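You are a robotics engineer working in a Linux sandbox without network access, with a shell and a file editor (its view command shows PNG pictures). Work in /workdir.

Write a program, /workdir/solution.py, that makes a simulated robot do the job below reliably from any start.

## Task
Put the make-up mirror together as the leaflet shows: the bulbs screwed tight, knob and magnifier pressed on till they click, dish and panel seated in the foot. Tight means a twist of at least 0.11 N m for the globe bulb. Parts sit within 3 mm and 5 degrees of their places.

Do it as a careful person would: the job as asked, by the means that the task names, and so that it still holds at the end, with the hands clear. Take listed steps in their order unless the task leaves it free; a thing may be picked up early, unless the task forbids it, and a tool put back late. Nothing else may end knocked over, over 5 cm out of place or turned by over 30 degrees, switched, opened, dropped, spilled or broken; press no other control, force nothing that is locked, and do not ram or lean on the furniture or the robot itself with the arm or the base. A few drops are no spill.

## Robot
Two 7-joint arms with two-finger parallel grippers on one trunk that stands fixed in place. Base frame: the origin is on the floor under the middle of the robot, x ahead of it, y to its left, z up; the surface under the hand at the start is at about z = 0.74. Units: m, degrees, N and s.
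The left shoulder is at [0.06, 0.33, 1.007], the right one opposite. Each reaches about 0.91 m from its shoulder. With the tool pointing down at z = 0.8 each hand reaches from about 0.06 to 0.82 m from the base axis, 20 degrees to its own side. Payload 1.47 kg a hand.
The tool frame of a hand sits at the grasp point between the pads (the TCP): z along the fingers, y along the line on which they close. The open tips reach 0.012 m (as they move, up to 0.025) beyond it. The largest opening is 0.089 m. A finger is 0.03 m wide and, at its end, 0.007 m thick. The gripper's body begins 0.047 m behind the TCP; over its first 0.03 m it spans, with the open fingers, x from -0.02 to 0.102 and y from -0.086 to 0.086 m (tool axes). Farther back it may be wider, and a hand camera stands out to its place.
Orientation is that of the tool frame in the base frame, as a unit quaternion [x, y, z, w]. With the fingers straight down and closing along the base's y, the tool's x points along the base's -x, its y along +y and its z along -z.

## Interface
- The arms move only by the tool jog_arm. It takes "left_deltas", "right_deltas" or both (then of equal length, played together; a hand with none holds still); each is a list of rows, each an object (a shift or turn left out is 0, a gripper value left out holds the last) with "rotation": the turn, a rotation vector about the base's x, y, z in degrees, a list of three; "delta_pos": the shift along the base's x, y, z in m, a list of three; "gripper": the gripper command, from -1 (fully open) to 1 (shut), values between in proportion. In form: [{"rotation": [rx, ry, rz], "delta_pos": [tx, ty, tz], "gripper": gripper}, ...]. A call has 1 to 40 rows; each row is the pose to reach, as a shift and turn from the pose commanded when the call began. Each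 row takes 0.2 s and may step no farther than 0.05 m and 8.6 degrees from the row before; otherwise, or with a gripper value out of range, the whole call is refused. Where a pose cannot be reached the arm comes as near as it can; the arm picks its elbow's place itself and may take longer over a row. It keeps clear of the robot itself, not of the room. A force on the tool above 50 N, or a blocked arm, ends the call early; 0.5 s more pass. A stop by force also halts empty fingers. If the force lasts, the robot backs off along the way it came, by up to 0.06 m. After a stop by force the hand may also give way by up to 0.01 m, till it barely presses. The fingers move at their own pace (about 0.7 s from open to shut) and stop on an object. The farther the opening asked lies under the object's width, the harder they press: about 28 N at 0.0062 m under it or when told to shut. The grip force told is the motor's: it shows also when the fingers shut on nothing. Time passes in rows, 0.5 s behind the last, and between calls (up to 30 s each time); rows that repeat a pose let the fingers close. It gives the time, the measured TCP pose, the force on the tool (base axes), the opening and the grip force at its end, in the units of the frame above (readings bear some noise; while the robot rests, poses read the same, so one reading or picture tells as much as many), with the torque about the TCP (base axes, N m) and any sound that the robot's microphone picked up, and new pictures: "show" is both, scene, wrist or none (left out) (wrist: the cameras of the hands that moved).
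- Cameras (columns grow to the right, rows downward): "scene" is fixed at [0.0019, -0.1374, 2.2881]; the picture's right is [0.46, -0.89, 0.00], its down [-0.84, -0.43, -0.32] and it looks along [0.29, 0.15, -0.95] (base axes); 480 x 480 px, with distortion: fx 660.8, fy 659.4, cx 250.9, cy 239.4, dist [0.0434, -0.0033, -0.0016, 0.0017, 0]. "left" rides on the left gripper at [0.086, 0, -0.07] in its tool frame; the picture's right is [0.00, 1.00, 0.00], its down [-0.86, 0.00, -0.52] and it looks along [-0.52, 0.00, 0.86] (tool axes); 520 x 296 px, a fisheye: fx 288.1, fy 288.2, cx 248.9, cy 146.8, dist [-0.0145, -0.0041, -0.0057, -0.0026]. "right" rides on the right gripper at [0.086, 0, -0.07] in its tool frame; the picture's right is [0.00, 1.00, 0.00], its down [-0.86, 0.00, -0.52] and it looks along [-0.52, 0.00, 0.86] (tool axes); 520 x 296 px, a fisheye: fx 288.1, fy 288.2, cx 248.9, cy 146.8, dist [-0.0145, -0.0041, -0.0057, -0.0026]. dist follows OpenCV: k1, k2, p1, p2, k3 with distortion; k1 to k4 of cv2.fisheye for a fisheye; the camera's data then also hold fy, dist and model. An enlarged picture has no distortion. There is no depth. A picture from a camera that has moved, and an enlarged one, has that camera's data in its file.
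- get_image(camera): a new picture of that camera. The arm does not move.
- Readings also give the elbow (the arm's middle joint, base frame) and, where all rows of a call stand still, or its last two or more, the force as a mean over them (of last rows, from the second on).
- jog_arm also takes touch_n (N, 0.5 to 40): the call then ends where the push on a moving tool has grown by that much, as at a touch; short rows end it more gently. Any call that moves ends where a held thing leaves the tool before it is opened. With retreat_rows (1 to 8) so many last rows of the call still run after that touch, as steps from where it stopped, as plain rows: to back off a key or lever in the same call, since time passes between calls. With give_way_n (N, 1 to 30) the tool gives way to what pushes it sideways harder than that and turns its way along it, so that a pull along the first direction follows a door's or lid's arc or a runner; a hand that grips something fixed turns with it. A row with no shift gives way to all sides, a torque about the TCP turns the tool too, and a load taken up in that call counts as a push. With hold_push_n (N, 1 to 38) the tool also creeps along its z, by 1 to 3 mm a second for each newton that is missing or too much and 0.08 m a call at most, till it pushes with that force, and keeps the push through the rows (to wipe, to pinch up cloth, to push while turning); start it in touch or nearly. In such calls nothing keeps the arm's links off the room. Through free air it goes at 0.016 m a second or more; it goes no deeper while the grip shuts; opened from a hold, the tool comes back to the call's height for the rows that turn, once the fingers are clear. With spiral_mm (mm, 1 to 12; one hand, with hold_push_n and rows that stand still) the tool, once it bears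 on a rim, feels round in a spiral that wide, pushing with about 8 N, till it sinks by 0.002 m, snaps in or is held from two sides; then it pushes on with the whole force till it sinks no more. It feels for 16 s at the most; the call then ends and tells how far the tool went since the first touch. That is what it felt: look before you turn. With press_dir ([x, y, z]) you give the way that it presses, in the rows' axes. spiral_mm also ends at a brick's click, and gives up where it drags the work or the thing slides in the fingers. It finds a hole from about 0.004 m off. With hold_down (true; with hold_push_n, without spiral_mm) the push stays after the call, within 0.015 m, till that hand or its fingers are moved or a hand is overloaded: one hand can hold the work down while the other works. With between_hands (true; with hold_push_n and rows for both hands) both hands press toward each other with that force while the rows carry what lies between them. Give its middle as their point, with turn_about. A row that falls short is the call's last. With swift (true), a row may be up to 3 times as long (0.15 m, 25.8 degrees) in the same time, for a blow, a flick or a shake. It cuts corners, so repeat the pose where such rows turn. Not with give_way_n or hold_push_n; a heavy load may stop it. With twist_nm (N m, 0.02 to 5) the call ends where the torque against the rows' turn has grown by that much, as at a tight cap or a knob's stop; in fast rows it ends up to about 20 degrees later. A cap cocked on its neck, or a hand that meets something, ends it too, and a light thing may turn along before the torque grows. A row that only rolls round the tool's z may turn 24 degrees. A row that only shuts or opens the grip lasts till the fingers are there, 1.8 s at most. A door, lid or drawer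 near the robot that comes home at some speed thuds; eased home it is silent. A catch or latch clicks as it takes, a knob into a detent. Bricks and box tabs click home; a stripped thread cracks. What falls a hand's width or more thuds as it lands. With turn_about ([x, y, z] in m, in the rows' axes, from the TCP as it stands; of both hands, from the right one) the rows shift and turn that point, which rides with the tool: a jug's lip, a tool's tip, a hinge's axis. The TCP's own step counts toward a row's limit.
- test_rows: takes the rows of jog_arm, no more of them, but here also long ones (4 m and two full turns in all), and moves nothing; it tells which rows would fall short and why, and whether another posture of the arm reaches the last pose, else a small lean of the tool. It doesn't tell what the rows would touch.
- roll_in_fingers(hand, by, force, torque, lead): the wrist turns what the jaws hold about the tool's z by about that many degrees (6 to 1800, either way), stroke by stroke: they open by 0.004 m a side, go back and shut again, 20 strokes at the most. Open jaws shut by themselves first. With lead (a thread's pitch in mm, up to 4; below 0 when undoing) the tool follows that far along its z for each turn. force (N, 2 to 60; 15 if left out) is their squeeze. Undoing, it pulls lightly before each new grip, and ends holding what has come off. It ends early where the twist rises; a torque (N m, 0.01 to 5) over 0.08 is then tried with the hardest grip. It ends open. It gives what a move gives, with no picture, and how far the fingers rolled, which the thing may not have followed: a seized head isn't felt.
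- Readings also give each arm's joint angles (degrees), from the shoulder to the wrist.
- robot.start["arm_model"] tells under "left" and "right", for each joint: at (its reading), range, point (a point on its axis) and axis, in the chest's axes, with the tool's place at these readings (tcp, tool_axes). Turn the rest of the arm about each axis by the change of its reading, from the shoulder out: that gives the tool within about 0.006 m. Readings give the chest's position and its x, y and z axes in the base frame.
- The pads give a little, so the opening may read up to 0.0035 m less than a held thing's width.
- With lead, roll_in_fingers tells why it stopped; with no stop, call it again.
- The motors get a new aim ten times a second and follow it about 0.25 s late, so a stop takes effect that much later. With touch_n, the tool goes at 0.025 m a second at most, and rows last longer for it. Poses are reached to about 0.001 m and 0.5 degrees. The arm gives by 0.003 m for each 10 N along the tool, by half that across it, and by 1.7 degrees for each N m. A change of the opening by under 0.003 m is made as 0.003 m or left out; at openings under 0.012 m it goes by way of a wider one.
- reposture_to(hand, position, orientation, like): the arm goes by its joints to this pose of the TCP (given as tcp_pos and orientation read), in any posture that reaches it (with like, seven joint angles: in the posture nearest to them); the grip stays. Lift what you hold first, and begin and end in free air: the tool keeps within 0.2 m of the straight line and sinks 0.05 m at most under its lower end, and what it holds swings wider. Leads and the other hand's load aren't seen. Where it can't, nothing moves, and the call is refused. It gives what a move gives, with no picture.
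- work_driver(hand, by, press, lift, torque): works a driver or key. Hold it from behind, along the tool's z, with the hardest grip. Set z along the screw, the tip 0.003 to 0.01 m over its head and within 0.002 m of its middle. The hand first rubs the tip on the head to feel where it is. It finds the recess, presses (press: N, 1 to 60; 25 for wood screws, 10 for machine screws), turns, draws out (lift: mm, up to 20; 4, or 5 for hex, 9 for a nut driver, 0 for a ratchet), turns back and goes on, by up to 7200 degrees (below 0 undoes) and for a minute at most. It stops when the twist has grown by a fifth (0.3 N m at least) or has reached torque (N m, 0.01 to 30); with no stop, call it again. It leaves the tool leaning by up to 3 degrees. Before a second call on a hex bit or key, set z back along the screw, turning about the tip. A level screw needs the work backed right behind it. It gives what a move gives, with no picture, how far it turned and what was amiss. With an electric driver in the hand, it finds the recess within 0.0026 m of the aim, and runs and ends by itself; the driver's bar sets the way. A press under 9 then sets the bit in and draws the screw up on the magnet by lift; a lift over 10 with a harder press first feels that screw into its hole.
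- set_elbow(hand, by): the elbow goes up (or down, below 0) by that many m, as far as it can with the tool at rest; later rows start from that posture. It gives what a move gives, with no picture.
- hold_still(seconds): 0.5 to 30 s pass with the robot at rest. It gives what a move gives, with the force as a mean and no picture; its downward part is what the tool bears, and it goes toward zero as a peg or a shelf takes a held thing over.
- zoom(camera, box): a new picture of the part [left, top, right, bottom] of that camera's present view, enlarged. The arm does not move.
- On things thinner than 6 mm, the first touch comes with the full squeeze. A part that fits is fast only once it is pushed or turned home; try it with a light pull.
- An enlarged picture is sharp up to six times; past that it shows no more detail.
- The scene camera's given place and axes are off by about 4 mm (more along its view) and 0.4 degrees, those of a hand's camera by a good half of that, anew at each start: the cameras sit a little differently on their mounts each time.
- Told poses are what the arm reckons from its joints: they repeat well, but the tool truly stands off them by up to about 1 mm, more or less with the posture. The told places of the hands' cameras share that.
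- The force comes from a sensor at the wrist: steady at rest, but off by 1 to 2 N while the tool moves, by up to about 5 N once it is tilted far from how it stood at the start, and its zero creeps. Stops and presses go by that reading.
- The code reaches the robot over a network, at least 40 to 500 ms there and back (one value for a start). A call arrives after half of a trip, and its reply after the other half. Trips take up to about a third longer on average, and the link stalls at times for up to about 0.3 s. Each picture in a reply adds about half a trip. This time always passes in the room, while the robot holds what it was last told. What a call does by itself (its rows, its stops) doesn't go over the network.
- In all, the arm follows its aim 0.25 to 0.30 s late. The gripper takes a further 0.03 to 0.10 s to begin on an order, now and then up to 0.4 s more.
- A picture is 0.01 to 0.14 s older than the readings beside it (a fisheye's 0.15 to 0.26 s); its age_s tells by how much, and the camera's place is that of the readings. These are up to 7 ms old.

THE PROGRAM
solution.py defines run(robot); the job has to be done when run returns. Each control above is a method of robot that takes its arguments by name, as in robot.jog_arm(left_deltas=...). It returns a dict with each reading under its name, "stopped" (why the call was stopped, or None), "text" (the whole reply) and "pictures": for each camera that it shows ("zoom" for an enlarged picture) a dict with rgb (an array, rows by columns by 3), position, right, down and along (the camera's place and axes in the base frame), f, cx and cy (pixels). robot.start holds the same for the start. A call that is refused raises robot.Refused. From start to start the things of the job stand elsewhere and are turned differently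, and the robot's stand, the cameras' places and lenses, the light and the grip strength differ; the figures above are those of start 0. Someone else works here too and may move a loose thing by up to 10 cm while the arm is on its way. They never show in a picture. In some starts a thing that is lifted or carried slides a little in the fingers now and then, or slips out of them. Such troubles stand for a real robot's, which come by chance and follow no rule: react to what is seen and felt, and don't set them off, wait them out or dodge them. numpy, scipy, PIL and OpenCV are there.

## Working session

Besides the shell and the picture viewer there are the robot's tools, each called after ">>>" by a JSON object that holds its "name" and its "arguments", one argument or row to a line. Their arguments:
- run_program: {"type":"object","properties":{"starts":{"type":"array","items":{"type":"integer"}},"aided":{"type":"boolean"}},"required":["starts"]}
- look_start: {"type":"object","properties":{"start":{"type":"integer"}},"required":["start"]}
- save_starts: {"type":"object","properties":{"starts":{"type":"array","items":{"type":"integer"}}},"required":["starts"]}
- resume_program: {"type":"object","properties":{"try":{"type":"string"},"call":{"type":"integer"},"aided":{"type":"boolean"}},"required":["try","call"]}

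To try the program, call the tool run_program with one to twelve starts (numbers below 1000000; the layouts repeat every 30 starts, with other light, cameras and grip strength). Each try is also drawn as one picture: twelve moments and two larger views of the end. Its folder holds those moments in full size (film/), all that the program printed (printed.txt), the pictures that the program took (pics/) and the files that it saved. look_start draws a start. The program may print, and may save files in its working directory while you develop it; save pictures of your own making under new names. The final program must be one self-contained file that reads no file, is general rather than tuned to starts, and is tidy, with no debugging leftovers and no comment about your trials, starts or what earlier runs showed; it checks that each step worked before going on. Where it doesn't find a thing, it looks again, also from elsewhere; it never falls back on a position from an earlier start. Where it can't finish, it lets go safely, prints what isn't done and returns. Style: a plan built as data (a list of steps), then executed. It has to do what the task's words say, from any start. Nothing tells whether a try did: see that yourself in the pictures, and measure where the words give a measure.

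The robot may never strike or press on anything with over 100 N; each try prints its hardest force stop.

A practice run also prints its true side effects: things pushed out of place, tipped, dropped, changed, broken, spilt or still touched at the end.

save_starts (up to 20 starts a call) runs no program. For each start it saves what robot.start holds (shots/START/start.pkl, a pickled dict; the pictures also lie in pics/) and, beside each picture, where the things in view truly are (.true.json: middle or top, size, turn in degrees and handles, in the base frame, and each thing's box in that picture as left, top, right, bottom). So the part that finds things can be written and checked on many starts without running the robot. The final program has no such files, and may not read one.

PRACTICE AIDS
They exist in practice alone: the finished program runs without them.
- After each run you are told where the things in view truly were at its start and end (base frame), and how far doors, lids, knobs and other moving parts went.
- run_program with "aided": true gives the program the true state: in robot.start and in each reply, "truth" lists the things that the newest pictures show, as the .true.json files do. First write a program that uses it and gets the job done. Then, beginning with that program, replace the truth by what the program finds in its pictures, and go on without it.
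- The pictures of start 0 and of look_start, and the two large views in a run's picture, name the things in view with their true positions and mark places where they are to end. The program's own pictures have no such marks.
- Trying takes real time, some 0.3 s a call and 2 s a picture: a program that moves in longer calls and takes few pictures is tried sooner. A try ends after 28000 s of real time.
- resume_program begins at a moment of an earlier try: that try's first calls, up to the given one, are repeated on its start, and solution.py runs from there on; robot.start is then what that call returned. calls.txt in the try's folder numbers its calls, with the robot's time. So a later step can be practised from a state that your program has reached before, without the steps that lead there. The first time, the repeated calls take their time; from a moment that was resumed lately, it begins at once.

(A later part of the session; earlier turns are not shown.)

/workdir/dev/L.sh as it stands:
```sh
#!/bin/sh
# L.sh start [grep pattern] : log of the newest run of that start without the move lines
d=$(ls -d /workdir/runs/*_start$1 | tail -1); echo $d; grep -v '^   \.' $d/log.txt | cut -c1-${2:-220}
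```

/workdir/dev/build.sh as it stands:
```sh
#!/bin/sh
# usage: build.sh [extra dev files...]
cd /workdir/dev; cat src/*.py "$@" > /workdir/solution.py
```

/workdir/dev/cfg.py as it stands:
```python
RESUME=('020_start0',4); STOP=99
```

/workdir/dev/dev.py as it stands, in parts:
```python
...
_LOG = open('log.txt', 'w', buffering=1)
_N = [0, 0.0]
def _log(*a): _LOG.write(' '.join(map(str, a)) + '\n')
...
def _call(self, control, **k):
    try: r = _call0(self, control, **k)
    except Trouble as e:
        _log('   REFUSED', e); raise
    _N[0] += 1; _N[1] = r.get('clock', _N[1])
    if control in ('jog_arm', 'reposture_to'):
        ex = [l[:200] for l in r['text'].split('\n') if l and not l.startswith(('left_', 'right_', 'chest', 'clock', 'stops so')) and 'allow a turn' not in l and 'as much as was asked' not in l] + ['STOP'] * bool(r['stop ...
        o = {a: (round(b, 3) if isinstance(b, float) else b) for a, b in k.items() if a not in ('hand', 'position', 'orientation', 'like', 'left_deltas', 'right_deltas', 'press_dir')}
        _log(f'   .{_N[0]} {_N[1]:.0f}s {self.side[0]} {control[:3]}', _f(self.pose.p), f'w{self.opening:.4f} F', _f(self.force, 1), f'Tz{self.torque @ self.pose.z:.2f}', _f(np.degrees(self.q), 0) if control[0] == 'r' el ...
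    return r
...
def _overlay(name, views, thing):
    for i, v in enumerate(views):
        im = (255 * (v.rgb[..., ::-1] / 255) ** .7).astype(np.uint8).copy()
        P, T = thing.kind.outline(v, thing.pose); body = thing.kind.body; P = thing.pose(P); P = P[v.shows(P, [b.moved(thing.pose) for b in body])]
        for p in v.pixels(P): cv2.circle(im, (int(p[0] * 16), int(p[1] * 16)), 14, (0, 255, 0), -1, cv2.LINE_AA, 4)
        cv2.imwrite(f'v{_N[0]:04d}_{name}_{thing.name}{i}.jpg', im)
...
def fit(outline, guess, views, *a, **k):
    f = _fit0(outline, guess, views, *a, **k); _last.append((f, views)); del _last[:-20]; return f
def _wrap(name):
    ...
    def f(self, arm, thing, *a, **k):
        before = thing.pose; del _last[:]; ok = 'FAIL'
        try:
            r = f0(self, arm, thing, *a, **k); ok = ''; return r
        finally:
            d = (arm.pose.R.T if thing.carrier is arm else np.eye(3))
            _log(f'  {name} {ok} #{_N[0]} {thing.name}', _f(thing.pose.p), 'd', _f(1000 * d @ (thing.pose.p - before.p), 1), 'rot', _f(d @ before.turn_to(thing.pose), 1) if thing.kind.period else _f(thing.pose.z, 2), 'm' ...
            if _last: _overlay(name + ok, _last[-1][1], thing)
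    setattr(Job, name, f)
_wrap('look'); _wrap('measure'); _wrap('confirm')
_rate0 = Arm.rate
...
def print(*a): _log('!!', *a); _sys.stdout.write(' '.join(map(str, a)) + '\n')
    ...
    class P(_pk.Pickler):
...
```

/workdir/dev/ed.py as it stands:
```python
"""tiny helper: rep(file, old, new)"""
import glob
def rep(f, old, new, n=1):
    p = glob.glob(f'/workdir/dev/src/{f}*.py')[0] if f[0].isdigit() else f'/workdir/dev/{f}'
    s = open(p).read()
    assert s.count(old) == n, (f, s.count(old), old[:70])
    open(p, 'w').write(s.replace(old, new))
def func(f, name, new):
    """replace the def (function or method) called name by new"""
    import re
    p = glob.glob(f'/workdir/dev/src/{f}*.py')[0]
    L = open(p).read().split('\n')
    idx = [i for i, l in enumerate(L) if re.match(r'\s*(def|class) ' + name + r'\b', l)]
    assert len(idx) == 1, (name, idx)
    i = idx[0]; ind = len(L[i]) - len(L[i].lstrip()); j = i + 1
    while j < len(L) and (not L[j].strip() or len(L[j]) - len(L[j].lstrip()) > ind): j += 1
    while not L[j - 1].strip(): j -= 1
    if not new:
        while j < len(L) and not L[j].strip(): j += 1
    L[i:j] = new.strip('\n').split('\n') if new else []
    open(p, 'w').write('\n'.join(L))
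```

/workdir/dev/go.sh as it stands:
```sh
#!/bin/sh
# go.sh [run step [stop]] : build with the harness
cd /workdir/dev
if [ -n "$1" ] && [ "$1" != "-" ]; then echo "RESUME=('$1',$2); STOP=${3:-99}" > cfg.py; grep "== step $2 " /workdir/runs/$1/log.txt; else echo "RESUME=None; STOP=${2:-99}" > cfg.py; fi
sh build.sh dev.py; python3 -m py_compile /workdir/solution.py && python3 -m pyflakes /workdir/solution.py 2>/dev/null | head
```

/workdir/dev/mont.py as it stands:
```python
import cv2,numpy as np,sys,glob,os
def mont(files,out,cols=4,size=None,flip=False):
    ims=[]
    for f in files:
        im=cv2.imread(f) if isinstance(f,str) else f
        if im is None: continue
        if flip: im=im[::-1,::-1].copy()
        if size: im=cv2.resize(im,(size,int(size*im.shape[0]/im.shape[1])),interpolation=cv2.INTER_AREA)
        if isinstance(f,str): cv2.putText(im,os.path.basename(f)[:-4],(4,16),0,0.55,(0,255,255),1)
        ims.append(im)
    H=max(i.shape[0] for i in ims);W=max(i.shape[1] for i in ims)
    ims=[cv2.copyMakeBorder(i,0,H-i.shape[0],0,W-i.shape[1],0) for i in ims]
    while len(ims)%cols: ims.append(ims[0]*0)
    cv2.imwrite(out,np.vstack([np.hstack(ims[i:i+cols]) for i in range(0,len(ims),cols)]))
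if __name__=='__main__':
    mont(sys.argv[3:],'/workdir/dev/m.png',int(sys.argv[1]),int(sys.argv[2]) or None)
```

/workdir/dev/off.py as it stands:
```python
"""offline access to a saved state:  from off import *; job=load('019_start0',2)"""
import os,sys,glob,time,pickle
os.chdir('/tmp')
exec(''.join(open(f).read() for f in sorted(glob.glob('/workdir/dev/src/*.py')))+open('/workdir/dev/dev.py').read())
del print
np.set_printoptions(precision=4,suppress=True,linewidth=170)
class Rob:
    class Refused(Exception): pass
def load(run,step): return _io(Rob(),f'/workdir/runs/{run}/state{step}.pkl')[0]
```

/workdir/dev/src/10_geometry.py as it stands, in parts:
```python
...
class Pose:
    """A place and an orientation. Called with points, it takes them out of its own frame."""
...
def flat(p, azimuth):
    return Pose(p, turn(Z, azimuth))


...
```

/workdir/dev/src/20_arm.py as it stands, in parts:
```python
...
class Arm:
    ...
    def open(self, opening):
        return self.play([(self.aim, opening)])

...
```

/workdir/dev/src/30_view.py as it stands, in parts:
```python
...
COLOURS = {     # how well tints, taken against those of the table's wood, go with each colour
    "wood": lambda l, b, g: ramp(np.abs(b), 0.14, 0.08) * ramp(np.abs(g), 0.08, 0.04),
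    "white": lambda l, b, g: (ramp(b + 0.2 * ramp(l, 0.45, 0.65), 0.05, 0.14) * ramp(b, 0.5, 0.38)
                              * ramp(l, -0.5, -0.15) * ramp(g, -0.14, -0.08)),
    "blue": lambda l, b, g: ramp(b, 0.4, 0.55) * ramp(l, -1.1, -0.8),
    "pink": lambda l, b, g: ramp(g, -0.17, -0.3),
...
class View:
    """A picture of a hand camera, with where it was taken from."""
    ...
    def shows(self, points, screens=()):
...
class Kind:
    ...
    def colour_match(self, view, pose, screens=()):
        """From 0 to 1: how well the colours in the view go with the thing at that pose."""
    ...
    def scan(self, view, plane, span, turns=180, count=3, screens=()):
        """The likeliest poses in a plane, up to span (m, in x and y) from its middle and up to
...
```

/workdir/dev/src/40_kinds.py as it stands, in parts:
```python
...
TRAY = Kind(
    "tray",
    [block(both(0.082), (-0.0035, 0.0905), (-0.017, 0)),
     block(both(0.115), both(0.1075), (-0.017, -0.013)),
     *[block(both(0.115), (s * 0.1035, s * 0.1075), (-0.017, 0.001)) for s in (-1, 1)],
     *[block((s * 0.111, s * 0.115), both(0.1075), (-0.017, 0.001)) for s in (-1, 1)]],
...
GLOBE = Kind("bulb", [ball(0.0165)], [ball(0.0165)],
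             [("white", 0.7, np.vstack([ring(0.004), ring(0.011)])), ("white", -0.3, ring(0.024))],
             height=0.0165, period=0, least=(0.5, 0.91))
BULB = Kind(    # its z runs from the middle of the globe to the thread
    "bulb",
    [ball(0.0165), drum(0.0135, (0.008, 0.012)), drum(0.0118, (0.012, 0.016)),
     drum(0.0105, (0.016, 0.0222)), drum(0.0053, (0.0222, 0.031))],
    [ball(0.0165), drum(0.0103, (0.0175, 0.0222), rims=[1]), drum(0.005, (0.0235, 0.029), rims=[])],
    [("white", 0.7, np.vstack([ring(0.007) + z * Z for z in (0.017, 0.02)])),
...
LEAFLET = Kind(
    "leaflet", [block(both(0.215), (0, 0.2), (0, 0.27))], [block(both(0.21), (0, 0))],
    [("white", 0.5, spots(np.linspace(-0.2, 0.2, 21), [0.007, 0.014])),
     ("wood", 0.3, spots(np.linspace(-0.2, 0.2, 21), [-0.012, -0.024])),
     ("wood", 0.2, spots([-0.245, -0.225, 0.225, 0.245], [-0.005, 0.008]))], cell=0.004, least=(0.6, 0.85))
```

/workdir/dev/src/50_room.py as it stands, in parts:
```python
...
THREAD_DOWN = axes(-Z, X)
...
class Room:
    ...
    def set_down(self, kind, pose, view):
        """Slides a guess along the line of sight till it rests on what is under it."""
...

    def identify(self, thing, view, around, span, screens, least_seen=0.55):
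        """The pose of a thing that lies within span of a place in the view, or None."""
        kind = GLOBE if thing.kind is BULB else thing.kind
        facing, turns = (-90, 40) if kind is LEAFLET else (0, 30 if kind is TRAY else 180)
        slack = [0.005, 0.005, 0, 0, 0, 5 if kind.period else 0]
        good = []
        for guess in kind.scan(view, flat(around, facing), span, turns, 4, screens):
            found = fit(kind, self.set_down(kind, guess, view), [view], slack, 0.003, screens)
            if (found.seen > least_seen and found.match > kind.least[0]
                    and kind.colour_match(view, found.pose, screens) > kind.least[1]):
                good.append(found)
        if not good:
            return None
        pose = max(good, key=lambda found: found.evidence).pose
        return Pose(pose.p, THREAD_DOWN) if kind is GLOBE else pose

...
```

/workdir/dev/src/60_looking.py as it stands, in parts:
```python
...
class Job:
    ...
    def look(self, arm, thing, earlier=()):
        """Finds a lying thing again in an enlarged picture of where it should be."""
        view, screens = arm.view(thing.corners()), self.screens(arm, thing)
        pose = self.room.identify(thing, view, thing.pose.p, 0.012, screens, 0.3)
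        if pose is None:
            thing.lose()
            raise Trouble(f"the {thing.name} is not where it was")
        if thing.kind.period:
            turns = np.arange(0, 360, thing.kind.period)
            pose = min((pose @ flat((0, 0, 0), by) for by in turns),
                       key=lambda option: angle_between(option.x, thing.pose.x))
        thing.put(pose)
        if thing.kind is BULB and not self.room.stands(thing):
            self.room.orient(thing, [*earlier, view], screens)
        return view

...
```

View /workdir/dev/m.png

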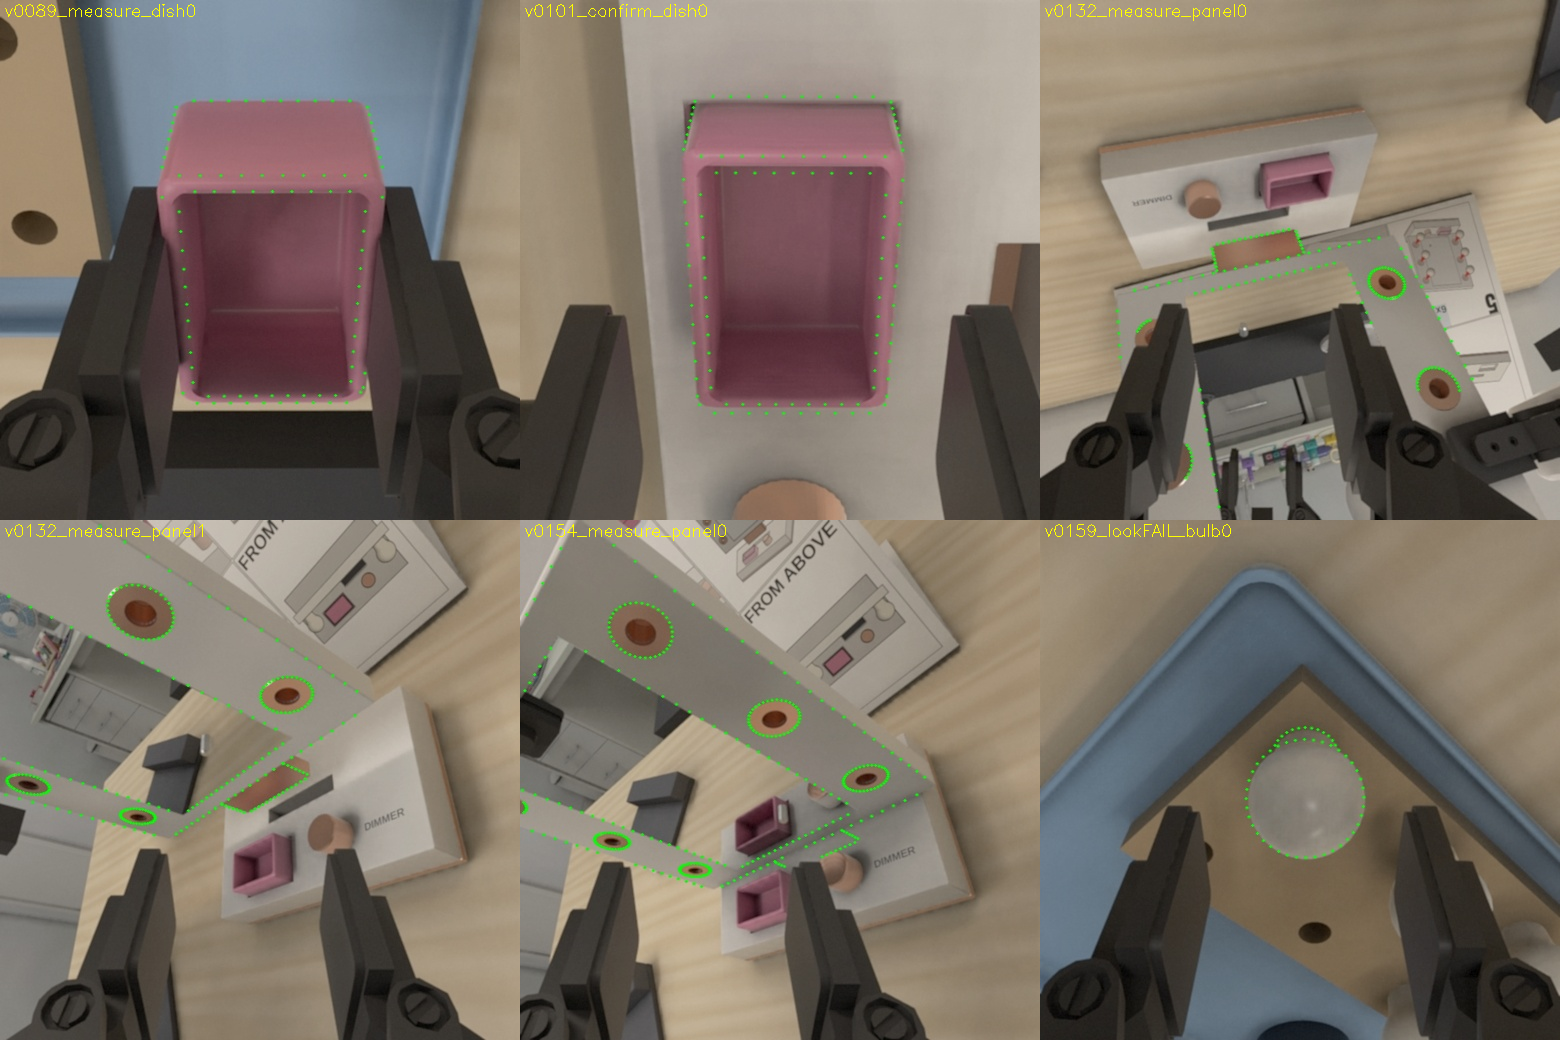

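```bash
cd /workdir/dev; df -h /workdir | tail -1; python3 - <<'EOF'
from ed import *
func('50','identify','''
    def identify(self, thing, view, around, span, screens, expected=False):
        """The pose of a thing that lies within span of a place in the view, or None. Where it
        is expected, the hand may hide more of it and shade its colours."""
        kind = GLOBE if thing.kind is BULB else thing.kind
        facing, turns = (-90, 40) if kind is LEAFLET else (0, 30 if kind is TRAY else 180)
        slack = [0.005, 0.005, 0, 0, 0, 5 if kind.period else 0]
        good = []
        for guess in kind.scan(view, flat(around, facing), span, turns, 4, screens):
            found = fit(kind, self.set_down(kind, guess, view), [view], slack, 0.003, screens)
            colours = kind.colour_match(view, found.pose, screens)
            colours += expected * 2 * max(0.0, found.match - kind.least[0])
            if (found.seen > (0.3 if expected else 0.55) and found.match > kind.least[0]
                    and colours > kind.least[1]):
                good.append(found)
        if not good:
            return None
        pose = max(good, key=lambda found: found.evidence).pose
        return Pose(pose.p, THREAD_DOWN) if kind is GLOBE else pose
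''')
rep('60','screens, 0.3)','screens, expected=True)')
rep('dev.py',"            if _last: _overlay(name + ok, _last[-1][1], thing)","""            if _last:
                _overlay(name + ok, _last[-1][1], thing)
                _pk.dump(dict(before=(before.p, before.R), after=(thing.pose.p, thing.pose.R), held=thing.carrier is arm, truth=_TR[0], views=[dict(png=cv2.imencode('.png', v.picture['rgb'])[1], pic={k: x for k, x in v.picture.items() if k != 'rgb'}, tool=(v.tool.p, v.tool.R), opening=v.opening, lens=(arm.lens.p, arm.lens.R), wood=v.wood) for v in _last[-1][1]]), open(f'p{_N[0]:04d}_{name}_{thing.name}.pkl', 'wb'))""")
rep('dev.py',"    _N[0] += 1;","    _TR[0] = r.get('truth', _TR[0])\n    _N[0] += 1;")
rep('dev.py',"_N = [0, 0.0]","_N = [0, 0.0]; _TR = [None]")
open('off.py','a').write('''
def shot(f):
    d=pickle.load(open(f,'rb')); vs=[]
    for v in d['views']:
        class A: pose=Pose(*v['tool']); opening=v['opening']; lens=Pose(*v['lens']); wood=v['wood']
        vs.append(View(dict(v['pic'],rgb=cv2.imdecode(v['png'],1)),A))
    return vs,Pose(*d['before']),Pose(*d['after']),d
''')
EOF
./go.sh 021_start0 7; head -3 /workdir/runs/021_start0/calls.txt; sed -n 154p /workdir/runs/021_start0/calls.txt
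```

```text
/dev/vda        252G  2.2G   80G   3% /
== step 7 screw in bulb 1 at call 154 250s real 132
1 2.3 s reposture_to
2 3.5 s hold_still
3 5.7 s jog_arm
154 250.6 s zoom
```

>>> {"name": "resume_program", "arguments": {
  "try": "021_start0",
  "call": 154
}}

```text
start 0: the program ran to its end; ended at 951 s after 363 calls; force stops 0; side effects: vm panel is still touched; picture: runs/022_start0/film.png
truly, at the start (base frame, m): mirror foot middle [0.395, 0.127, 0.762], turned -104.0 degrees; mirror panel middle [0.377, 0.424, 0.782], turned -68.0 degrees; pink ring dish middle [0.362, -0.177, 0.756], turned 0.0 degrees; globe bulb middle [0.312, -0.049, 0.771], turned 90.0 degrees; globe bulb middle [0.374, -0.049, 0.771], turned 90.0 degrees; globe bulb middle [0.436, -0.049, 0.771], turned 90.0 degrees; globe bulb middle [0.539, -0.135, 0.756], turned 175.0 degrees; globe bulb middle [0.433, -0.317, 0.756], turned -161.0 degrees; globe bulb middle [0.436, -0.106, 0.771], turned 90.0 degrees; dimmer knob middle [0.296, -0.177, 0.752], turned 90.0 degrees; round magnifier middle [0.449, -0.189, 0.751], turned -53.0 degrees; mirror leaflet middle [0.73, 0.202, 0.873], turned -85.0 degrees; blue parts tray middle [0.374, -0.121, 0.749], turned -90.0 degrees; foam mirror rest middle [0.39, 0.43, 0.755], turned -68.0 degrees
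truly, at the end (base frame, m): mirror foot middle [0.525, 0.132, 0.762], turned -91.0 degrees; mirror panel middle [0.536, 0.132, 0.882], turned -91.0 degrees; pink ring dish middle [0.495, 0.169, 0.78], turned 89.0 degrees; globe bulb middle [0.518, 0.218, 0.976], turned 88.0 degrees; globe bulb middle [0.515, 0.046, 0.976], turned 89.0 degrees; globe bulb middle [0.517, 0.218, 0.896], turned 89.0 degrees; globe bulb middle [0.539, -0.135, 0.756], turned 175.0 degrees; globe bulb middle [0.433, -0.317, 0.756], turned -161.0 degrees; globe bulb middle [0.515, 0.046, 0.896], turned 90.0 degrees; dimmer knob middle [0.494, 0.096, 0.785], turned 119.0 degrees; round magnifier middle [0.449, -0.189, 0.751], turned -53.0 degrees; blue parts tray middle [0.374, -0.121, 0.749], turned -90.0 degrees; mirror leaflet middle [0.73, 0.202, 0.873], turned -85.0 degrees; foam mirror rest middle [0.39, 0.43, 0.755], turned -67.0 degrees
screw in bulb 5: the bulb is not where it was
screw in bulb 5: the bulb is not where it was
screw in bulb 5: the bulb is not where it was
screw in bulb 5: the bulb is not where it was
screw in bulb 5: the bulb is not where it was
Not done: screw in bulb 5; screw in bulb 6; put the magnifier on its peg; press the magnifier till it clicks
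```

```bash
cd /workdir/dev; cat /workdir/runs/022_start0/log.txt | cut -c1-180 | sed -n 1,75p; ./L.sh 0 170 | sed -n 14,200p
```

```text
== step 7 screw in bulb 1 at call 154 0s real 0
  rate take 120 options cost 0.4 0.2s [0.00 0.00 -1.00] [-0.71 0.71 0.00]
   .155 252s r rep [0.3109 -0.0494 0.8591] w0.0428 F [0.6 0.6 0.1] Tz-0.02 [48 -8 1 146 0 42 -87] 
   .156 254s r jog [0.3108 -0.0488 0.8591] w0.0468 F [0.0 0.2 0.1] Tz-0.01 j7 -87 
   .158 259s r jog [0.3122 -0.0497 0.8246] w0.0468 F [-0.2 0.1 0.1] Tz-0.02 j7 -87 {'touch_n': 5}
  look  #159 bulb [0.3122 -0.0494 0.7795] d [0.8 -0.5 -0.0] rot [-0.00 -0.00 -1.00] m [0.83] seen [1.00]
   .160 260s r jog [0.3115 -0.0485 0.8247] w0.0468 F [-0.1 0.1 0.2] Tz-0.02 j7 -86 
   .161 261s r jog [0.3127 -0.0491 0.8249] w0.0468 F [-0.3 0.3 0.2] Tz-0.02 j7 -87 
   .162 265s r jog [0.3121 -0.0496 0.7943] w0.0468 F [-0.4 0.0 0.2] Tz-0.02 j7 -87 {'touch_n': 5}
   .163 266s r jog [0.3120 -0.0496 0.7945] w0.0316 F [-0.3 0.3 0.2] Tz-0.01 j7 -87 
   .164 267s r jog [0.3119 -0.0496 0.8146] w0.0316 F [-0.1 0.2 -0.1] Tz-0.01 j7 -87 
   .165 269s r jog [0.3115 -0.0499 0.8597] w0.0316 F [-0.1 0.2 -0.1] Tz-0.01 j7 -88 
  measure  #166 bulb [0.3118 -0.0501 0.8437] d [-0.4 0.1 1.0] rot [-0.01 -0.00 -1.00] m [0.73 0.72 0.73 0.32 0.65 0.74] seen [0.78]
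   .167 274s r rep [0.4011 0.1193 0.9456] w0.0316 F [0.3 0.0 -0.1] Tz0.00 [73 23 1 108 -70 76 32] 
   .168 276s r rep [0.4610 0.2199 0.9755] w0.0316 F [0.4 -0.1 0.0] Tz0.02 [73 38 -0 95 -101 79 74] 
  measure  #170 panel [0.5304 0.1305 0.8957] d [-0.1 -1.3 0.9] rot [0.0 0.0 0.0] m [0.80 0.81] seen [0.23]
  measure  #171 bulb [0.4771 0.2181 0.9753] d [-0.4 0.2 0.1] rot [1.00 -0.04 -0.01] m [0.77 0.77 0.77 0.49 0.75 0.80] seen [0.81]
   .172 278s r jog [0.4800 0.2178 0.9763] w0.0316 F [0.6 -0.3 0.0] Tz0.02 j7 75 
   .173 281s r jog [0.4862 0.2176 0.9759] w0.0316 F [0.3 0.6 0.4] Tz0.03 j7 75 {'touch_n': 2.5} STOP
   .174 282s r jog [0.4866 0.2179 0.9760] w0.0316 F [-1.4 -1.2 0.6] Tz0.01 j7 75 
   .175 286s r jog [0.4876 0.2181 0.9757] w0.0316 F [-1.1 2.6 0.1] Tz0.01 j7 164 
   .176 287s r jog [0.4868 0.2180 0.9756] w0.0316 F [3.4 2.7 -0.9] Tz0.04 j7 164 
   .177 288s r jog [0.4875 0.2185 0.9757] w0.0316 F [0.3 0.6 0.2] Tz0.05 j7 164 
   .178 289s r jog [0.4878 0.2182 0.9756] w0.0404 F [0.2 -0.2 0.2] Tz0.02 j7 164 
   .179 290s r jog [0.4884 0.2174 0.9763] w0.0404 F [0.4 -0.6 0.2] Tz0.02 j7 164 
   .180 291s r jog [0.4872 0.2174 0.9759] w0.0404 F [0.6 -0.2 0.2] Tz0.03 j7 164 
   .181 294s r jog [0.4872 0.2170 0.9743] w0.0404 F [0.7 -0.5 0.2] Tz0.03 j7 -5 
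   .182 295s r jog [0.4869 0.2180 0.9762] w0.0328 F [0.1 2.2 1.7] Tz0.01 j7 -5 
   .183 300s r jog [0.4880 0.2181 0.9757] w0.0328 F [0.1 3.1 3.2] Tz0.01 j7 159 {'twist_nm': 0.15}
   .184 301s r jog [0.4880 0.2180 0.9755] w0.0400 F [0.2 -0.3 0.4] Tz0.02 j7 159 
   .185 302s r jog [0.4885 0.2170 0.9746] w0.0400 F [0.3 -0.3 0.4] Tz0.02 j7 159 
   .186 305s r jog [0.4886 0.2171 0.9751] w0.0400 F [0.4 -0.3 0.2] Tz0.03 j7 -6 
   .187 306s r jog [0.4883 0.2177 0.9757] w0.0324 F [0.3 2.4 2.4] Tz0.02 j7 -6 
   .188 311s r jog [0.4893 0.2177 0.9763] w0.0324 F [-0.4 2.4 2.7] Tz0.00 j7 159 {'twist_nm': 0.15}
   .189 313s r jog [0.4893 0.2175 0.9761] w0.0396 F [0.4 -0.1 0.5] Tz0.03 j7 159 
   .190 314s r jog [0.4895 0.2167 0.9752] w0.0396 F [0.1 -0.2 0.4] Tz0.02 j7 159 
   .191 316s r jog [0.4897 0.2171 0.9747] w0.0396 F [0.1 -0.3 0.3] Tz0.03 j7 -6 
   .192 318s r jog [0.4896 0.2177 0.9761] w0.0328 F [0.1 2.3 2.5] Tz0.02 j7 -6 
   .193 322s r jog [0.4909 0.2177 0.9756] w0.0328 F [0.4 2.8 2.9] Tz0.03 j7 159 {'twist_nm': 0.15}
   .194 324s r jog [0.4908 0.2171 0.9750] w0.0404 F [0.4 -0.2 0.4] Tz0.02 j7 159 
   .195 324s r jog [0.4908 0.2173 0.9752] w0.0404 F [0.3 -0.2 0.3] Tz0.02 j7 159 
   .196 327s r jog [0.4903 0.2173 0.9758] w0.0404 F [0.7 -0.2 0.3] Tz0.03 j7 -6 
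   .197 328s r jog [0.4901 0.2179 0.9759] w0.0324 F [0.5 2.3 2.4] Tz0.05 j7 -6 
   .198 338s r jog [0.4909 0.2178 0.9762] w0.0324 F [-1.0 2.2 3.1] Tz-0.00 j7 114 {'twist_nm': 0.08}
   .199 342s r jog [0.4908 0.2176 0.9760] w0.0324 F [-0.5 2.7 3.1] Tz0.01 j7 159 {'twist_nm': 0.08}
   .200 344s r jog [0.4909 0.2175 0.9759] w0.0396 F [0.4 -0.2 0.4] Tz0.02 j7 159 
   .201 345s r jog [0.4916 0.2167 0.9750] w0.0396 F [0.3 0.0 0.4] Tz0.02 j7 159 
   .202 347s r jog [0.4920 0.2168 0.9753] w0.0396 F [0.5 -0.3 0.5] Tz0.03 j7 -6 
   .203 348s r jog [0.4909 0.2178 0.9761] w0.0328 F [0.3 2.3 2.2] Tz0.02 j7 -6 
   .204 357s r jog [0.4920 0.2177 0.9760] w0.0328 F [-0.3 3.2 2.9] Tz0.00 j7 114 {'twist_nm': 0.08}
   .205 361s r jog [0.4922 0.2177 0.9759] w0.0328 F [-0.2 3.3 3.0] Tz0.01 j7 159 {'twist_nm': 0.08}
   .206 363s r jog [0.4923 0.2176 0.9758] w0.0404 F [0.3 -0.2 0.2] Tz0.02 j7 159 
   .207 363s r jog [0.4929 0.2165 0.9751] w0.0404 F [0.4 -0.1 0.5] Tz0.02 j7 159 
   .208 366s r jog [0.4934 0.2166 0.9751] w0.0404 F [0.4 -0.1 0.4] Tz0.02 j7 -6 
   .209 367s r jog [0.4929 0.2177 0.9759] w0.0324 F [0.3 2.3 2.0] Tz0.04 j7 -6 
   .210 377s r jog [0.4938 0.2175 0.9764] w0.0320 F [-0.2 2.9 2.8] Tz0.02 j7 112 {'twist_nm': 0.08}
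   .211 380s r jog [0.4939 0.2174 0.9763] w0.0320 F [0.0 1.8 1.4] Tz0.13 j7 142 {'twist_nm': 0.08} stopped in row 11 (right hand): the torque grew by the amount asked; the commande
   .212 381s r jog [0.4939 0.2174 0.9763] w0.0320 F [0.1 0.8 1.2] Tz-0.08 j7 143 
   .213 382s r jog [0.4939 0.2174 0.9763] w0.0320 F [0.1 0.3 0.1] Tz-0.10 j7 145 
   .214 383s r jog [0.4939 0.2174 0.9763] w0.0320 F [0.3 0.1 0.6] Tz-0.10 j7 147 
   .215 384s r jog [0.4939 0.2174 0.9762] w0.0320 F [0.3 0.0 0.6] Tz-0.11 j7 149 
   .216 385s r jog [0.4939 0.2174 0.9763] w0.0320 F [0.3 0.1 0.5] Tz-0.12 j7 151 
   .217 386s r jog [0.4939 0.2174 0.9763] w0.0396 F [0.3 -0.1 0.5] Tz0.03 j7 151 
   .218 387s r jog [0.4944 0.2169 0.9754] w0.0396 F [0.3 -0.2 0.5] Tz0.02 j7 150 
   .219 389s r jog [0.4948 0.2176 0.9754] w0.0396 F [0.4 -0.2 0.2] Tz0.03 j7 -6 
   .220 390s r jog [0.4946 0.2180 0.9755] w0.0328 F [0.1 1.3 1.4] Tz0.02 j7 -6 
   .221 391s r jog [0.4946 0.2180 0.9756] w0.0328 F [0.3 0.6 0.8] Tz0.18 j7 -6 {'twist_nm': 0.08} stopped in row 2 (right hand): the torque grew by the amount asked; the commanded 
   .222 392s r jog [0.4946 0.2180 0.9756] w0.0328 F [0.1 0.4 1.4] Tz-0.15 j7 -4 
   .223 393s r jog [0.4946 0.2180 0.9756] w0.0328 F [0.3 0.1 0.8] Tz-0.17 j7 -2 
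   .224 394s r jog [0.4946 0.2180 0.9757] w0.0404 F [0.2 -0.2 0.5] Tz0.03 j7 -2 
   .225 395s r jog [0.4951 0.2171 0.9757] w0.0404 F [0.4 -0.2 0.4] Tz0.03 j7 -2 
   .226 396s r jog [0.4447 0.2175 0.9765] w0.0404 F [0.5 -0.1 0.4] Tz0.03 j7 -1 
== step 8 screw in bulb 2 at call 226 396s real 234
  rate take 120 options cost 1.4 0.5s [0.00 0.00 -1.00] [0.71 0.71 0.00]
   .227 400s r rep [0.3731 -0.0496 0.8597] w0.0404 F [-0.1 0.2 0.4] Tz-0.01 [41 -0 0 136 0 44 -3] 
== step 9 screw in bulb 3 at call 301 539s real 457
  rate take 120 options cost 1.1 0.4s [0.00 0.00 -1.00] [0.26 0.97 0.00]
  look  #307 bulb [0.4362 -0.0497 0.7795] d [1.2 -0.2 -0.0] rot [-0.00 -0.00 -1.00] m [0.86] seen [1.00]
  measure  #314 bulb [0.4345 -0.0503 0.8432] d [-0.7 -0.2 1.3] rot [0.00 -0.00 -1.00] m [0.75 0.75 0.75 0.36 0.73 0.77] seen [0.80]
  measure  #318 panel [0.5302 0.1302 0.8957] d [-0.5 -0.6 0.3] rot [0.0 0.0 0.0] m [0.83 0.77] seen [0.23]
  measure  #319 bulb [0.4762 0.2178 0.8963] d [0.3 0.5 -1.0] rot [1.00 -0.02 -0.01] m [0.81 0.81 0.81 0.28 0.79 0.79] seen [0.78]
== step 10 screw in bulb 4 at call 383 689s real 710
  rate take 120 options cost 1.5 0.4s [0.00 0.00 -1.00] [0.87 0.50 0.00]
  look  #389 bulb [0.4355 -0.1071 0.7795] d [0.7 -0.4 0.0] rot [-0.00 -0.00 -1.00] m [0.80] seen [1.00]
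  measure  #395 bulb [0.4344 -0.1072 0.8438] d [-0.5 0.3 1.1] rot [0.00 0.01 -1.00] m [0.77 0.77 0.77 0.39 0.68 0.75] seen [0.84]
  measure  #399 panel [0.5303 0.1312 0.8961] d [0.1 1.0 0.4] rot [0.0 -0.0 0.0] m [0.85 0.85] seen [0.12]
  measure  #400 bulb [0.4741 0.0444 0.8961] d [-0.5 -0.0 0.4] rot [1.00 -0.01 -0.01] m [0.75 0.75 0.75 0.18 0.75 0.76] seen [0.86]
== step 11 screw in bulb 5 at call 455 832s real 993
  rate aim_camera 96 options cost 1.5 0.3s [0.05 0.07 -1.00] [0.00 -1.00 -0.07]
  look  #460 bulb [0.5467 -0.1367 0.7565] d [1.0 -0.4 -0.0] rot [-1.00 0.06 0.06] m [0.66 0.22 0.66 0.71 0.71 0.78] seen [1.00]
  rate take 99 options cost 7.1 0.1s [-0.44 0.13 -0.89] [0.85 -0.25 -0.46]
  look FAIL #465 bulb [0.5467 -0.1367 0.7565] d [0.0 0.0 0.0] rot [-1.00 0.06 0.06] m [0.67 0.69] seen [1.00]
!! screw in bulb 5: the bulb is not where it was
  look  #471 bulb [0.5460 -0.1362 0.7565] d [1.7 -0.1 -0.0] rot [-1.00 0.08 0.05] m [0.71 0.71 0.73 0.62 0.72 0.68] seen [1.00]
  stock 2s wall -0.500 bulb [0.546 -0.136 0.756] 175
  rate aim_camera 96 options cost 0.8 0.1s [-0.35 0.23 -0.91] [-0.68 -0.73 0.08]
  look  #474 bulb [0.5467 -0.1365 0.7565] d [0.7 -0.3 -0.0] rot [-1.00 0.07 0.06] m [0.66 0.17 0.66 0.67 0.68 0.68] seen [1.00]
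  rate take 99 options cost 6.6 0.1s [-0.44 0.13 -0.89] [0.85 -0.26 -0.46]
  look FAIL #478 bulb [0.5467 -0.1365 0.7565] d [0.0 0.0 0.0] rot [-1.00 0.07 0.06] m [0.67 0.67 0.62] seen [1.00]
!! screw in bulb 5: the bulb is not where it was
  look  #484 bulb [0.5459 -0.1361 0.7565] d [2.3 0.0 -0.0] rot [-1.00 0.08 0.05] m [0.67 0.66 0.71 0.72 0.61 0.65] seen [1.00]
  stock 2s wall -0.500 bulb [0.546 -0.136 0.756] 175
  rate aim_camera 96 options cost 0.8 0.1s [-0.35 0.23 -0.91] [-0.68 -0.73 0.08]
  look  #487 bulb [0.5466 -0.1366 0.7565] d [0.7 -0.5 -0.0] rot [-1.00 0.07 0.06] m [0.65 0.18 0.65 0.66 0.72 0.74] seen [1.00]
  rate take 99 options cost 6.6 0.1s [-0.44 0.13 -0.89] [0.85 -0.26 -0.46]
  look FAIL #491 bulb [0.5466 -0.1366 0.7565] d [0.0 0.0 0.0] rot [-1.00 0.07 0.06] m [0.66] seen [1.00]
!! screw in bulb 5: the bulb is not where it was
  look  #497 bulb [0.5459 -0.1363 0.7565] d [1.6 -0.1 -0.0] rot [-0.99 0.09 0.05] m [0.70 0.67 0.72 0.73 0.60 0.64] seen [1.00]
  stock 2s wall -0.500 bulb [0.546 -0.136 0.756] 175
  rate aim_camera 96 options cost 0.8 0.1s [-0.35 0.23 -0.91] [-0.68 -0.73 0.08]
  look  #500 bulb [0.5468 -0.1362 0.7565] d [0.8 0.1 -0.0] rot [-1.00 0.07 0.06] m [0.66 0.18 0.66 0.68 0.67 0.74] seen [1.00]
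  rate take 99 options cost 6.6 0.1s [-0.44 0.13 -0.89] [0.85 -0.26 -0.46]
  look FAIL #504 bulb [0.5468 -0.1362 0.7565] d [0.0 0.0 0.0] rot [-1.00 0.07 0.06] m [0.68 0.69] seen [1.00]
!! screw in bulb 5: the bulb is not where it was
  look  #510 bulb [0.5459 -0.1360 0.7565] d [1.5 -0.0 -0.0] rot [-0.99 0.09 0.05] m [0.68 0.69 0.74 0.67 0.62 0.73] seen [1.00]
  stock 2s wall -0.500 bulb [0.546 -0.136 0.756] 175
  rate aim_camera 96 options cost 0.8 0.1s [-0.35 0.23 -0.91] [-0.68 -0.73 0.08]
  look  #513 bulb [0.5466 -0.1364 0.7565] d [0.7 -0.4 -0.0] rot [-1.00 0.06 0.05] m [0.66 0.16 0.66 0.72 0.72 0.75] seen [1.00]
  rate take 99 options cost 6.4 0.1s [-0.44 0.13 -0.89] [0.85 -0.25 -0.46]
  look FAIL #517 bulb [0.5466 -0.1364 0.7565] d [0.0 0.0 0.0] rot [-1.00 0.06 0.05] m [0.65 0.65] seen [1.00]
!! screw in bulb 5: the bulb is not where it was
!! Not done: screw in bulb 5; screw in bulb 6; put the magnifier on its peg; press the magnifier till it clicks
== end 517 calls 950s real 1222
```

```bash
cd /workdir/dev; R=/workdir/runs/022_start0; python3 mont.py 3 520 $R/v0460_look_bulb0.jpg $R/v0465_lookFAIL_bulb0.jpg $R/v0171_measure_bulb0.jpg $R/v0170_measure_panel0.jpg $R/v0399_measure_panel0.jpg $R/v0166_measure_bulb0.jpg; cat > t8.py <<'EOF'
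from off import *
for f in sorted(glob.glob('/workdir/runs/022_start0/p*look_bulb.pkl'))[:7]:
    vs,b,a,d=shot(f); v=vs[-1]; P=Pose(a.p)
    for c,w,pts in GLOBE.colours:
        t=v.colours(P(pts)[v.shows(P(pts))][None],0.00075)
        print(f[-22:],w,np.percentile(t[0],[10,50,90]).round(2),np.percentile(t[1],[10,50,90]).round(2),np.percentile(t[2],[10,50,90]).round(2),COLOURS[c](*t).mean().round(2))
EOF
python3 t8.py
```

```text
t0/p0159_look_bulb.pkl 0.7 [-0.37 -0.26 -0.22] [0.2  0.24 0.25] [-0.03 -0.03 -0.02] 0.63
t0/p0159_look_bulb.pkl -0.3 [-0.93 -0.69 -0.6 ] [-0.15 -0.13 -0.11] [0.01 0.01 0.02] 0.0
t0/p0231_look_bulb.pkl 0.7 [-0.33 -0.13 -0.04] [0.17 0.19 0.2 ] [-0.03 -0.02 -0.02] 0.83
t0/p0231_look_bulb.pkl -0.3 [-0.7  -0.49 -0.42] [-0.17 -0.12 -0.1 ] [0.01 0.01 0.02] 0.0
t0/p0307_look_bulb.pkl 0.7 [-0.29 -0.19 -0.12] [0.19 0.23 0.25] [-0.03 -0.03 -0.02] 0.84
t0/p0307_look_bulb.pkl -0.3 [-0.85 -0.74 -0.61] [-0.17 -0.11  0.59] [-0.02  0.01  0.02] 0.0
t0/p0389_look_bulb.pkl 0.7 [-0.31 -0.13 -0.06] [0.14 0.17 0.18] [-0.02 -0.02 -0.02] 0.87
t0/p0389_look_bulb.pkl -0.3 [-0.73 -0.47 -0.36] [-0.16 -0.1   0.78] [-0.02  0.01  0.02] 0.0
t0/p0460_look_bulb.pkl 0.7 [-0.12  0.07  0.21] [0.13 0.19 0.22] [-0.03 -0.02 -0.02] 0.97
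t0/p0460_look_bulb.pkl -0.3 [-0.94 -0.1  -0.02] [-0.04  0.01  0.15] [-0.02 -0.    0.02] 0.09
t0/p0465_look_bulb.pkl 0.7 [-0.44 -0.39 -0.36] [0.09 0.13 0.17] [-0.02 -0.01 -0.01] 0.26
t0/p0465_look_bulb.pkl -0.3 [-0.83 -0.35 -0.17] [-0.02  0.02  0.22] [-0.03 -0.    0.01] 0.13
t0/p0471_look_bulb.pkl 0.7 [0.08 0.2  0.29] [0.19 0.21 0.23] [-0.03 -0.03 -0.02] 1.0
t0/p0471_look_bulb.pkl -0.3 [-0.35 -0.15 -0.04] [-0.03 -0.    0.07] [-0.01 -0.    0.  ] 0.04
```

View /workdir/dev/m.png

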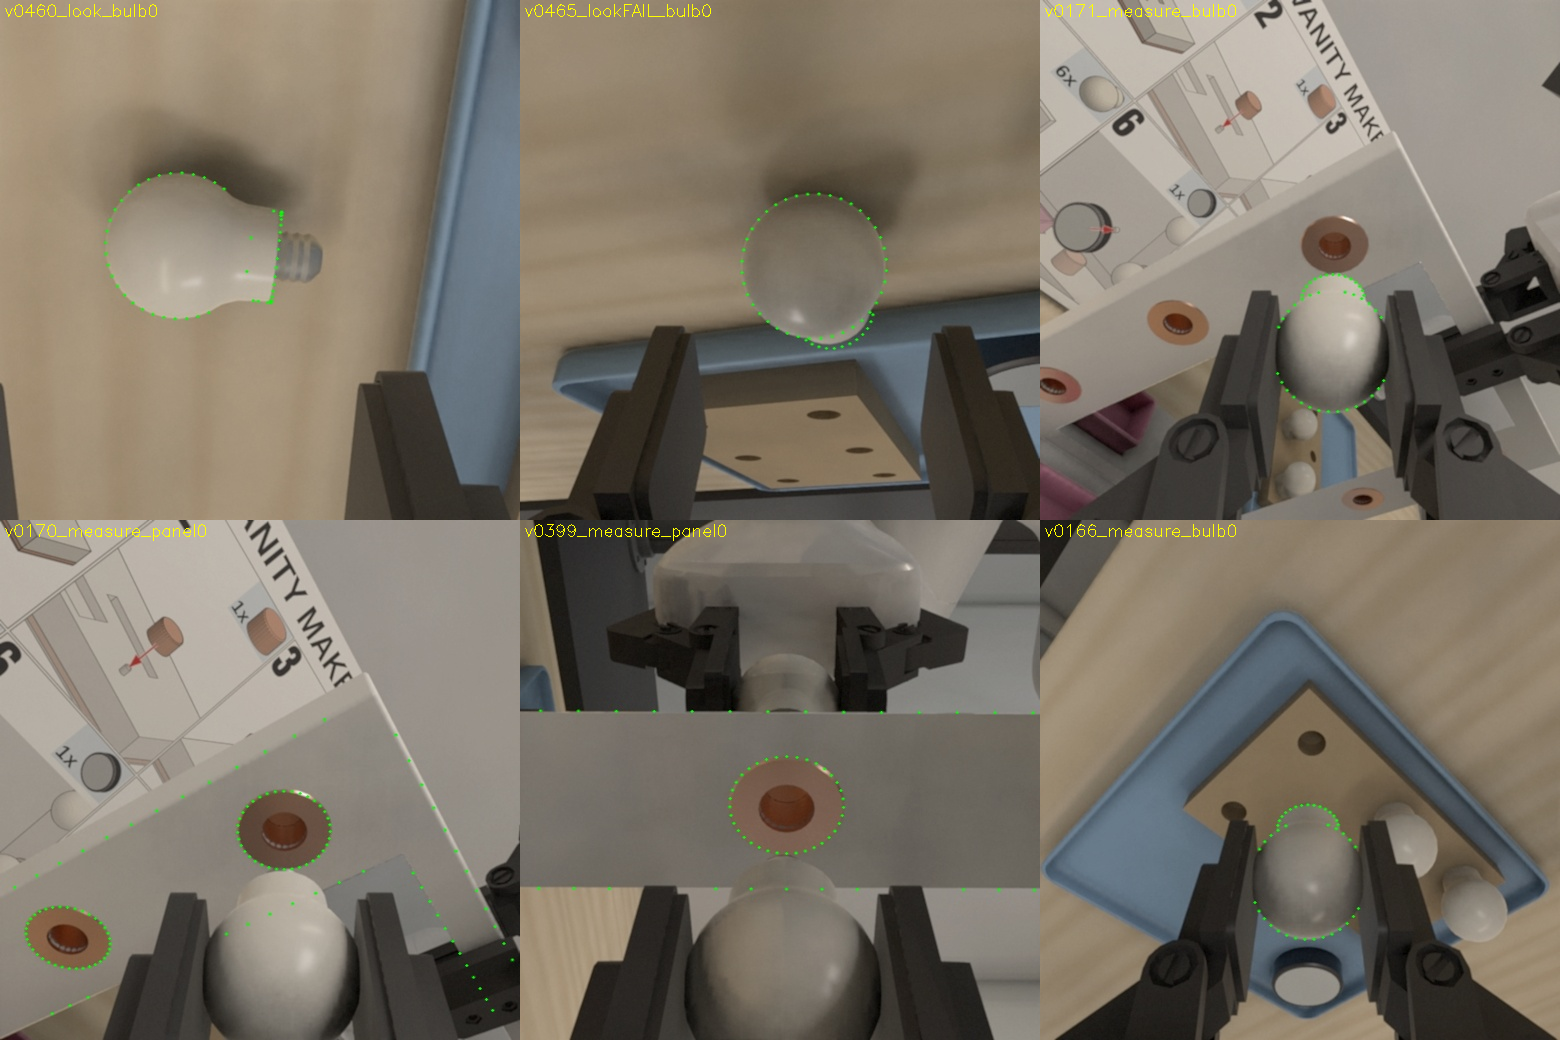

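```bash
cd /workdir/dev; python3 - <<'EOF'
from ed import *
rep('50','expected * 2 * max','expected * 5 * max')
EOF
./go.sh 022_start0 11
```

```text
== step 11 screw in bulb 5 at call 455 832s real 993
```

>>> {"name": "resume_program", "arguments": {
  "try": "022_start0",
  "call": 455
}}

```text
start 0: the program ran to its end; ended at 1491 s after 423 calls; force stops 0; side effects: none; picture: runs/023_start0/film.png
truly, at the start (base frame, m): mirror foot middle [0.395, 0.127, 0.762], turned -104.0 degrees; mirror panel middle [0.377, 0.424, 0.782], turned -68.0 degrees; pink ring dish middle [0.362, -0.177, 0.756], turned 0.0 degrees; globe bulb middle [0.312, -0.049, 0.771], turned 90.0 degrees; globe bulb middle [0.374, -0.049, 0.771], turned 90.0 degrees; globe bulb middle [0.436, -0.049, 0.771], turned 90.0 degrees; globe bulb middle [0.539, -0.135, 0.756], turned 175.0 degrees; globe bulb middle [0.433, -0.317, 0.756], turned -161.0 degrees; globe bulb middle [0.436, -0.106, 0.771], turned 90.0 degrees; dimmer knob middle [0.296, -0.177, 0.752], turned 90.0 degrees; round magnifier middle [0.449, -0.189, 0.751], turned -53.0 degrees; mirror leaflet middle [0.73, 0.202, 0.873], turned -85.0 degrees; blue parts tray middle [0.374, -0.121, 0.749], turned -90.0 degrees; foam mirror rest middle [0.39, 0.43, 0.755], turned -68.0 degrees
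truly, at the end (base frame, m): mirror foot middle [0.548, 0.136, 0.762], turned -89.0 degrees; mirror panel middle [0.558, 0.136, 0.882], turned -89.0 degrees; pink ring dish middle [0.518, 0.171, 0.78], turned 91.0 degrees; globe bulb middle [0.537, 0.222, 0.976], turned 91.0 degrees; globe bulb middle [0.54, 0.05, 0.976], turned 91.0 degrees; globe bulb middle [0.537, 0.222, 0.896], turned 91.0 degrees; globe bulb middle [0.537, 0.222, 0.816], turned -89.0 degrees; globe bulb middle [0.54, 0.05, 0.816], turned 91.0 degrees; globe bulb middle [0.54, 0.05, 0.896], turned 91.0 degrees; dimmer knob middle [0.519, 0.099, 0.785], turned 121.0 degrees; round magnifier middle [0.546, 0.11, 0.826], turned -89.0 degrees; foam mirror rest middle [0.39, 0.43, 0.755], turned -67.0 degrees; blue parts tray middle [0.374, -0.122, 0.749], turned -91.0 degrees
screw in bulb 6: the bulb lies otherwise than it did
screw in bulb 6: the bulb is not where it was
screw in bulb 6: the bulb is not where it was
screw in bulb 6: the bulb is not where it was
The mirror is put together.
```

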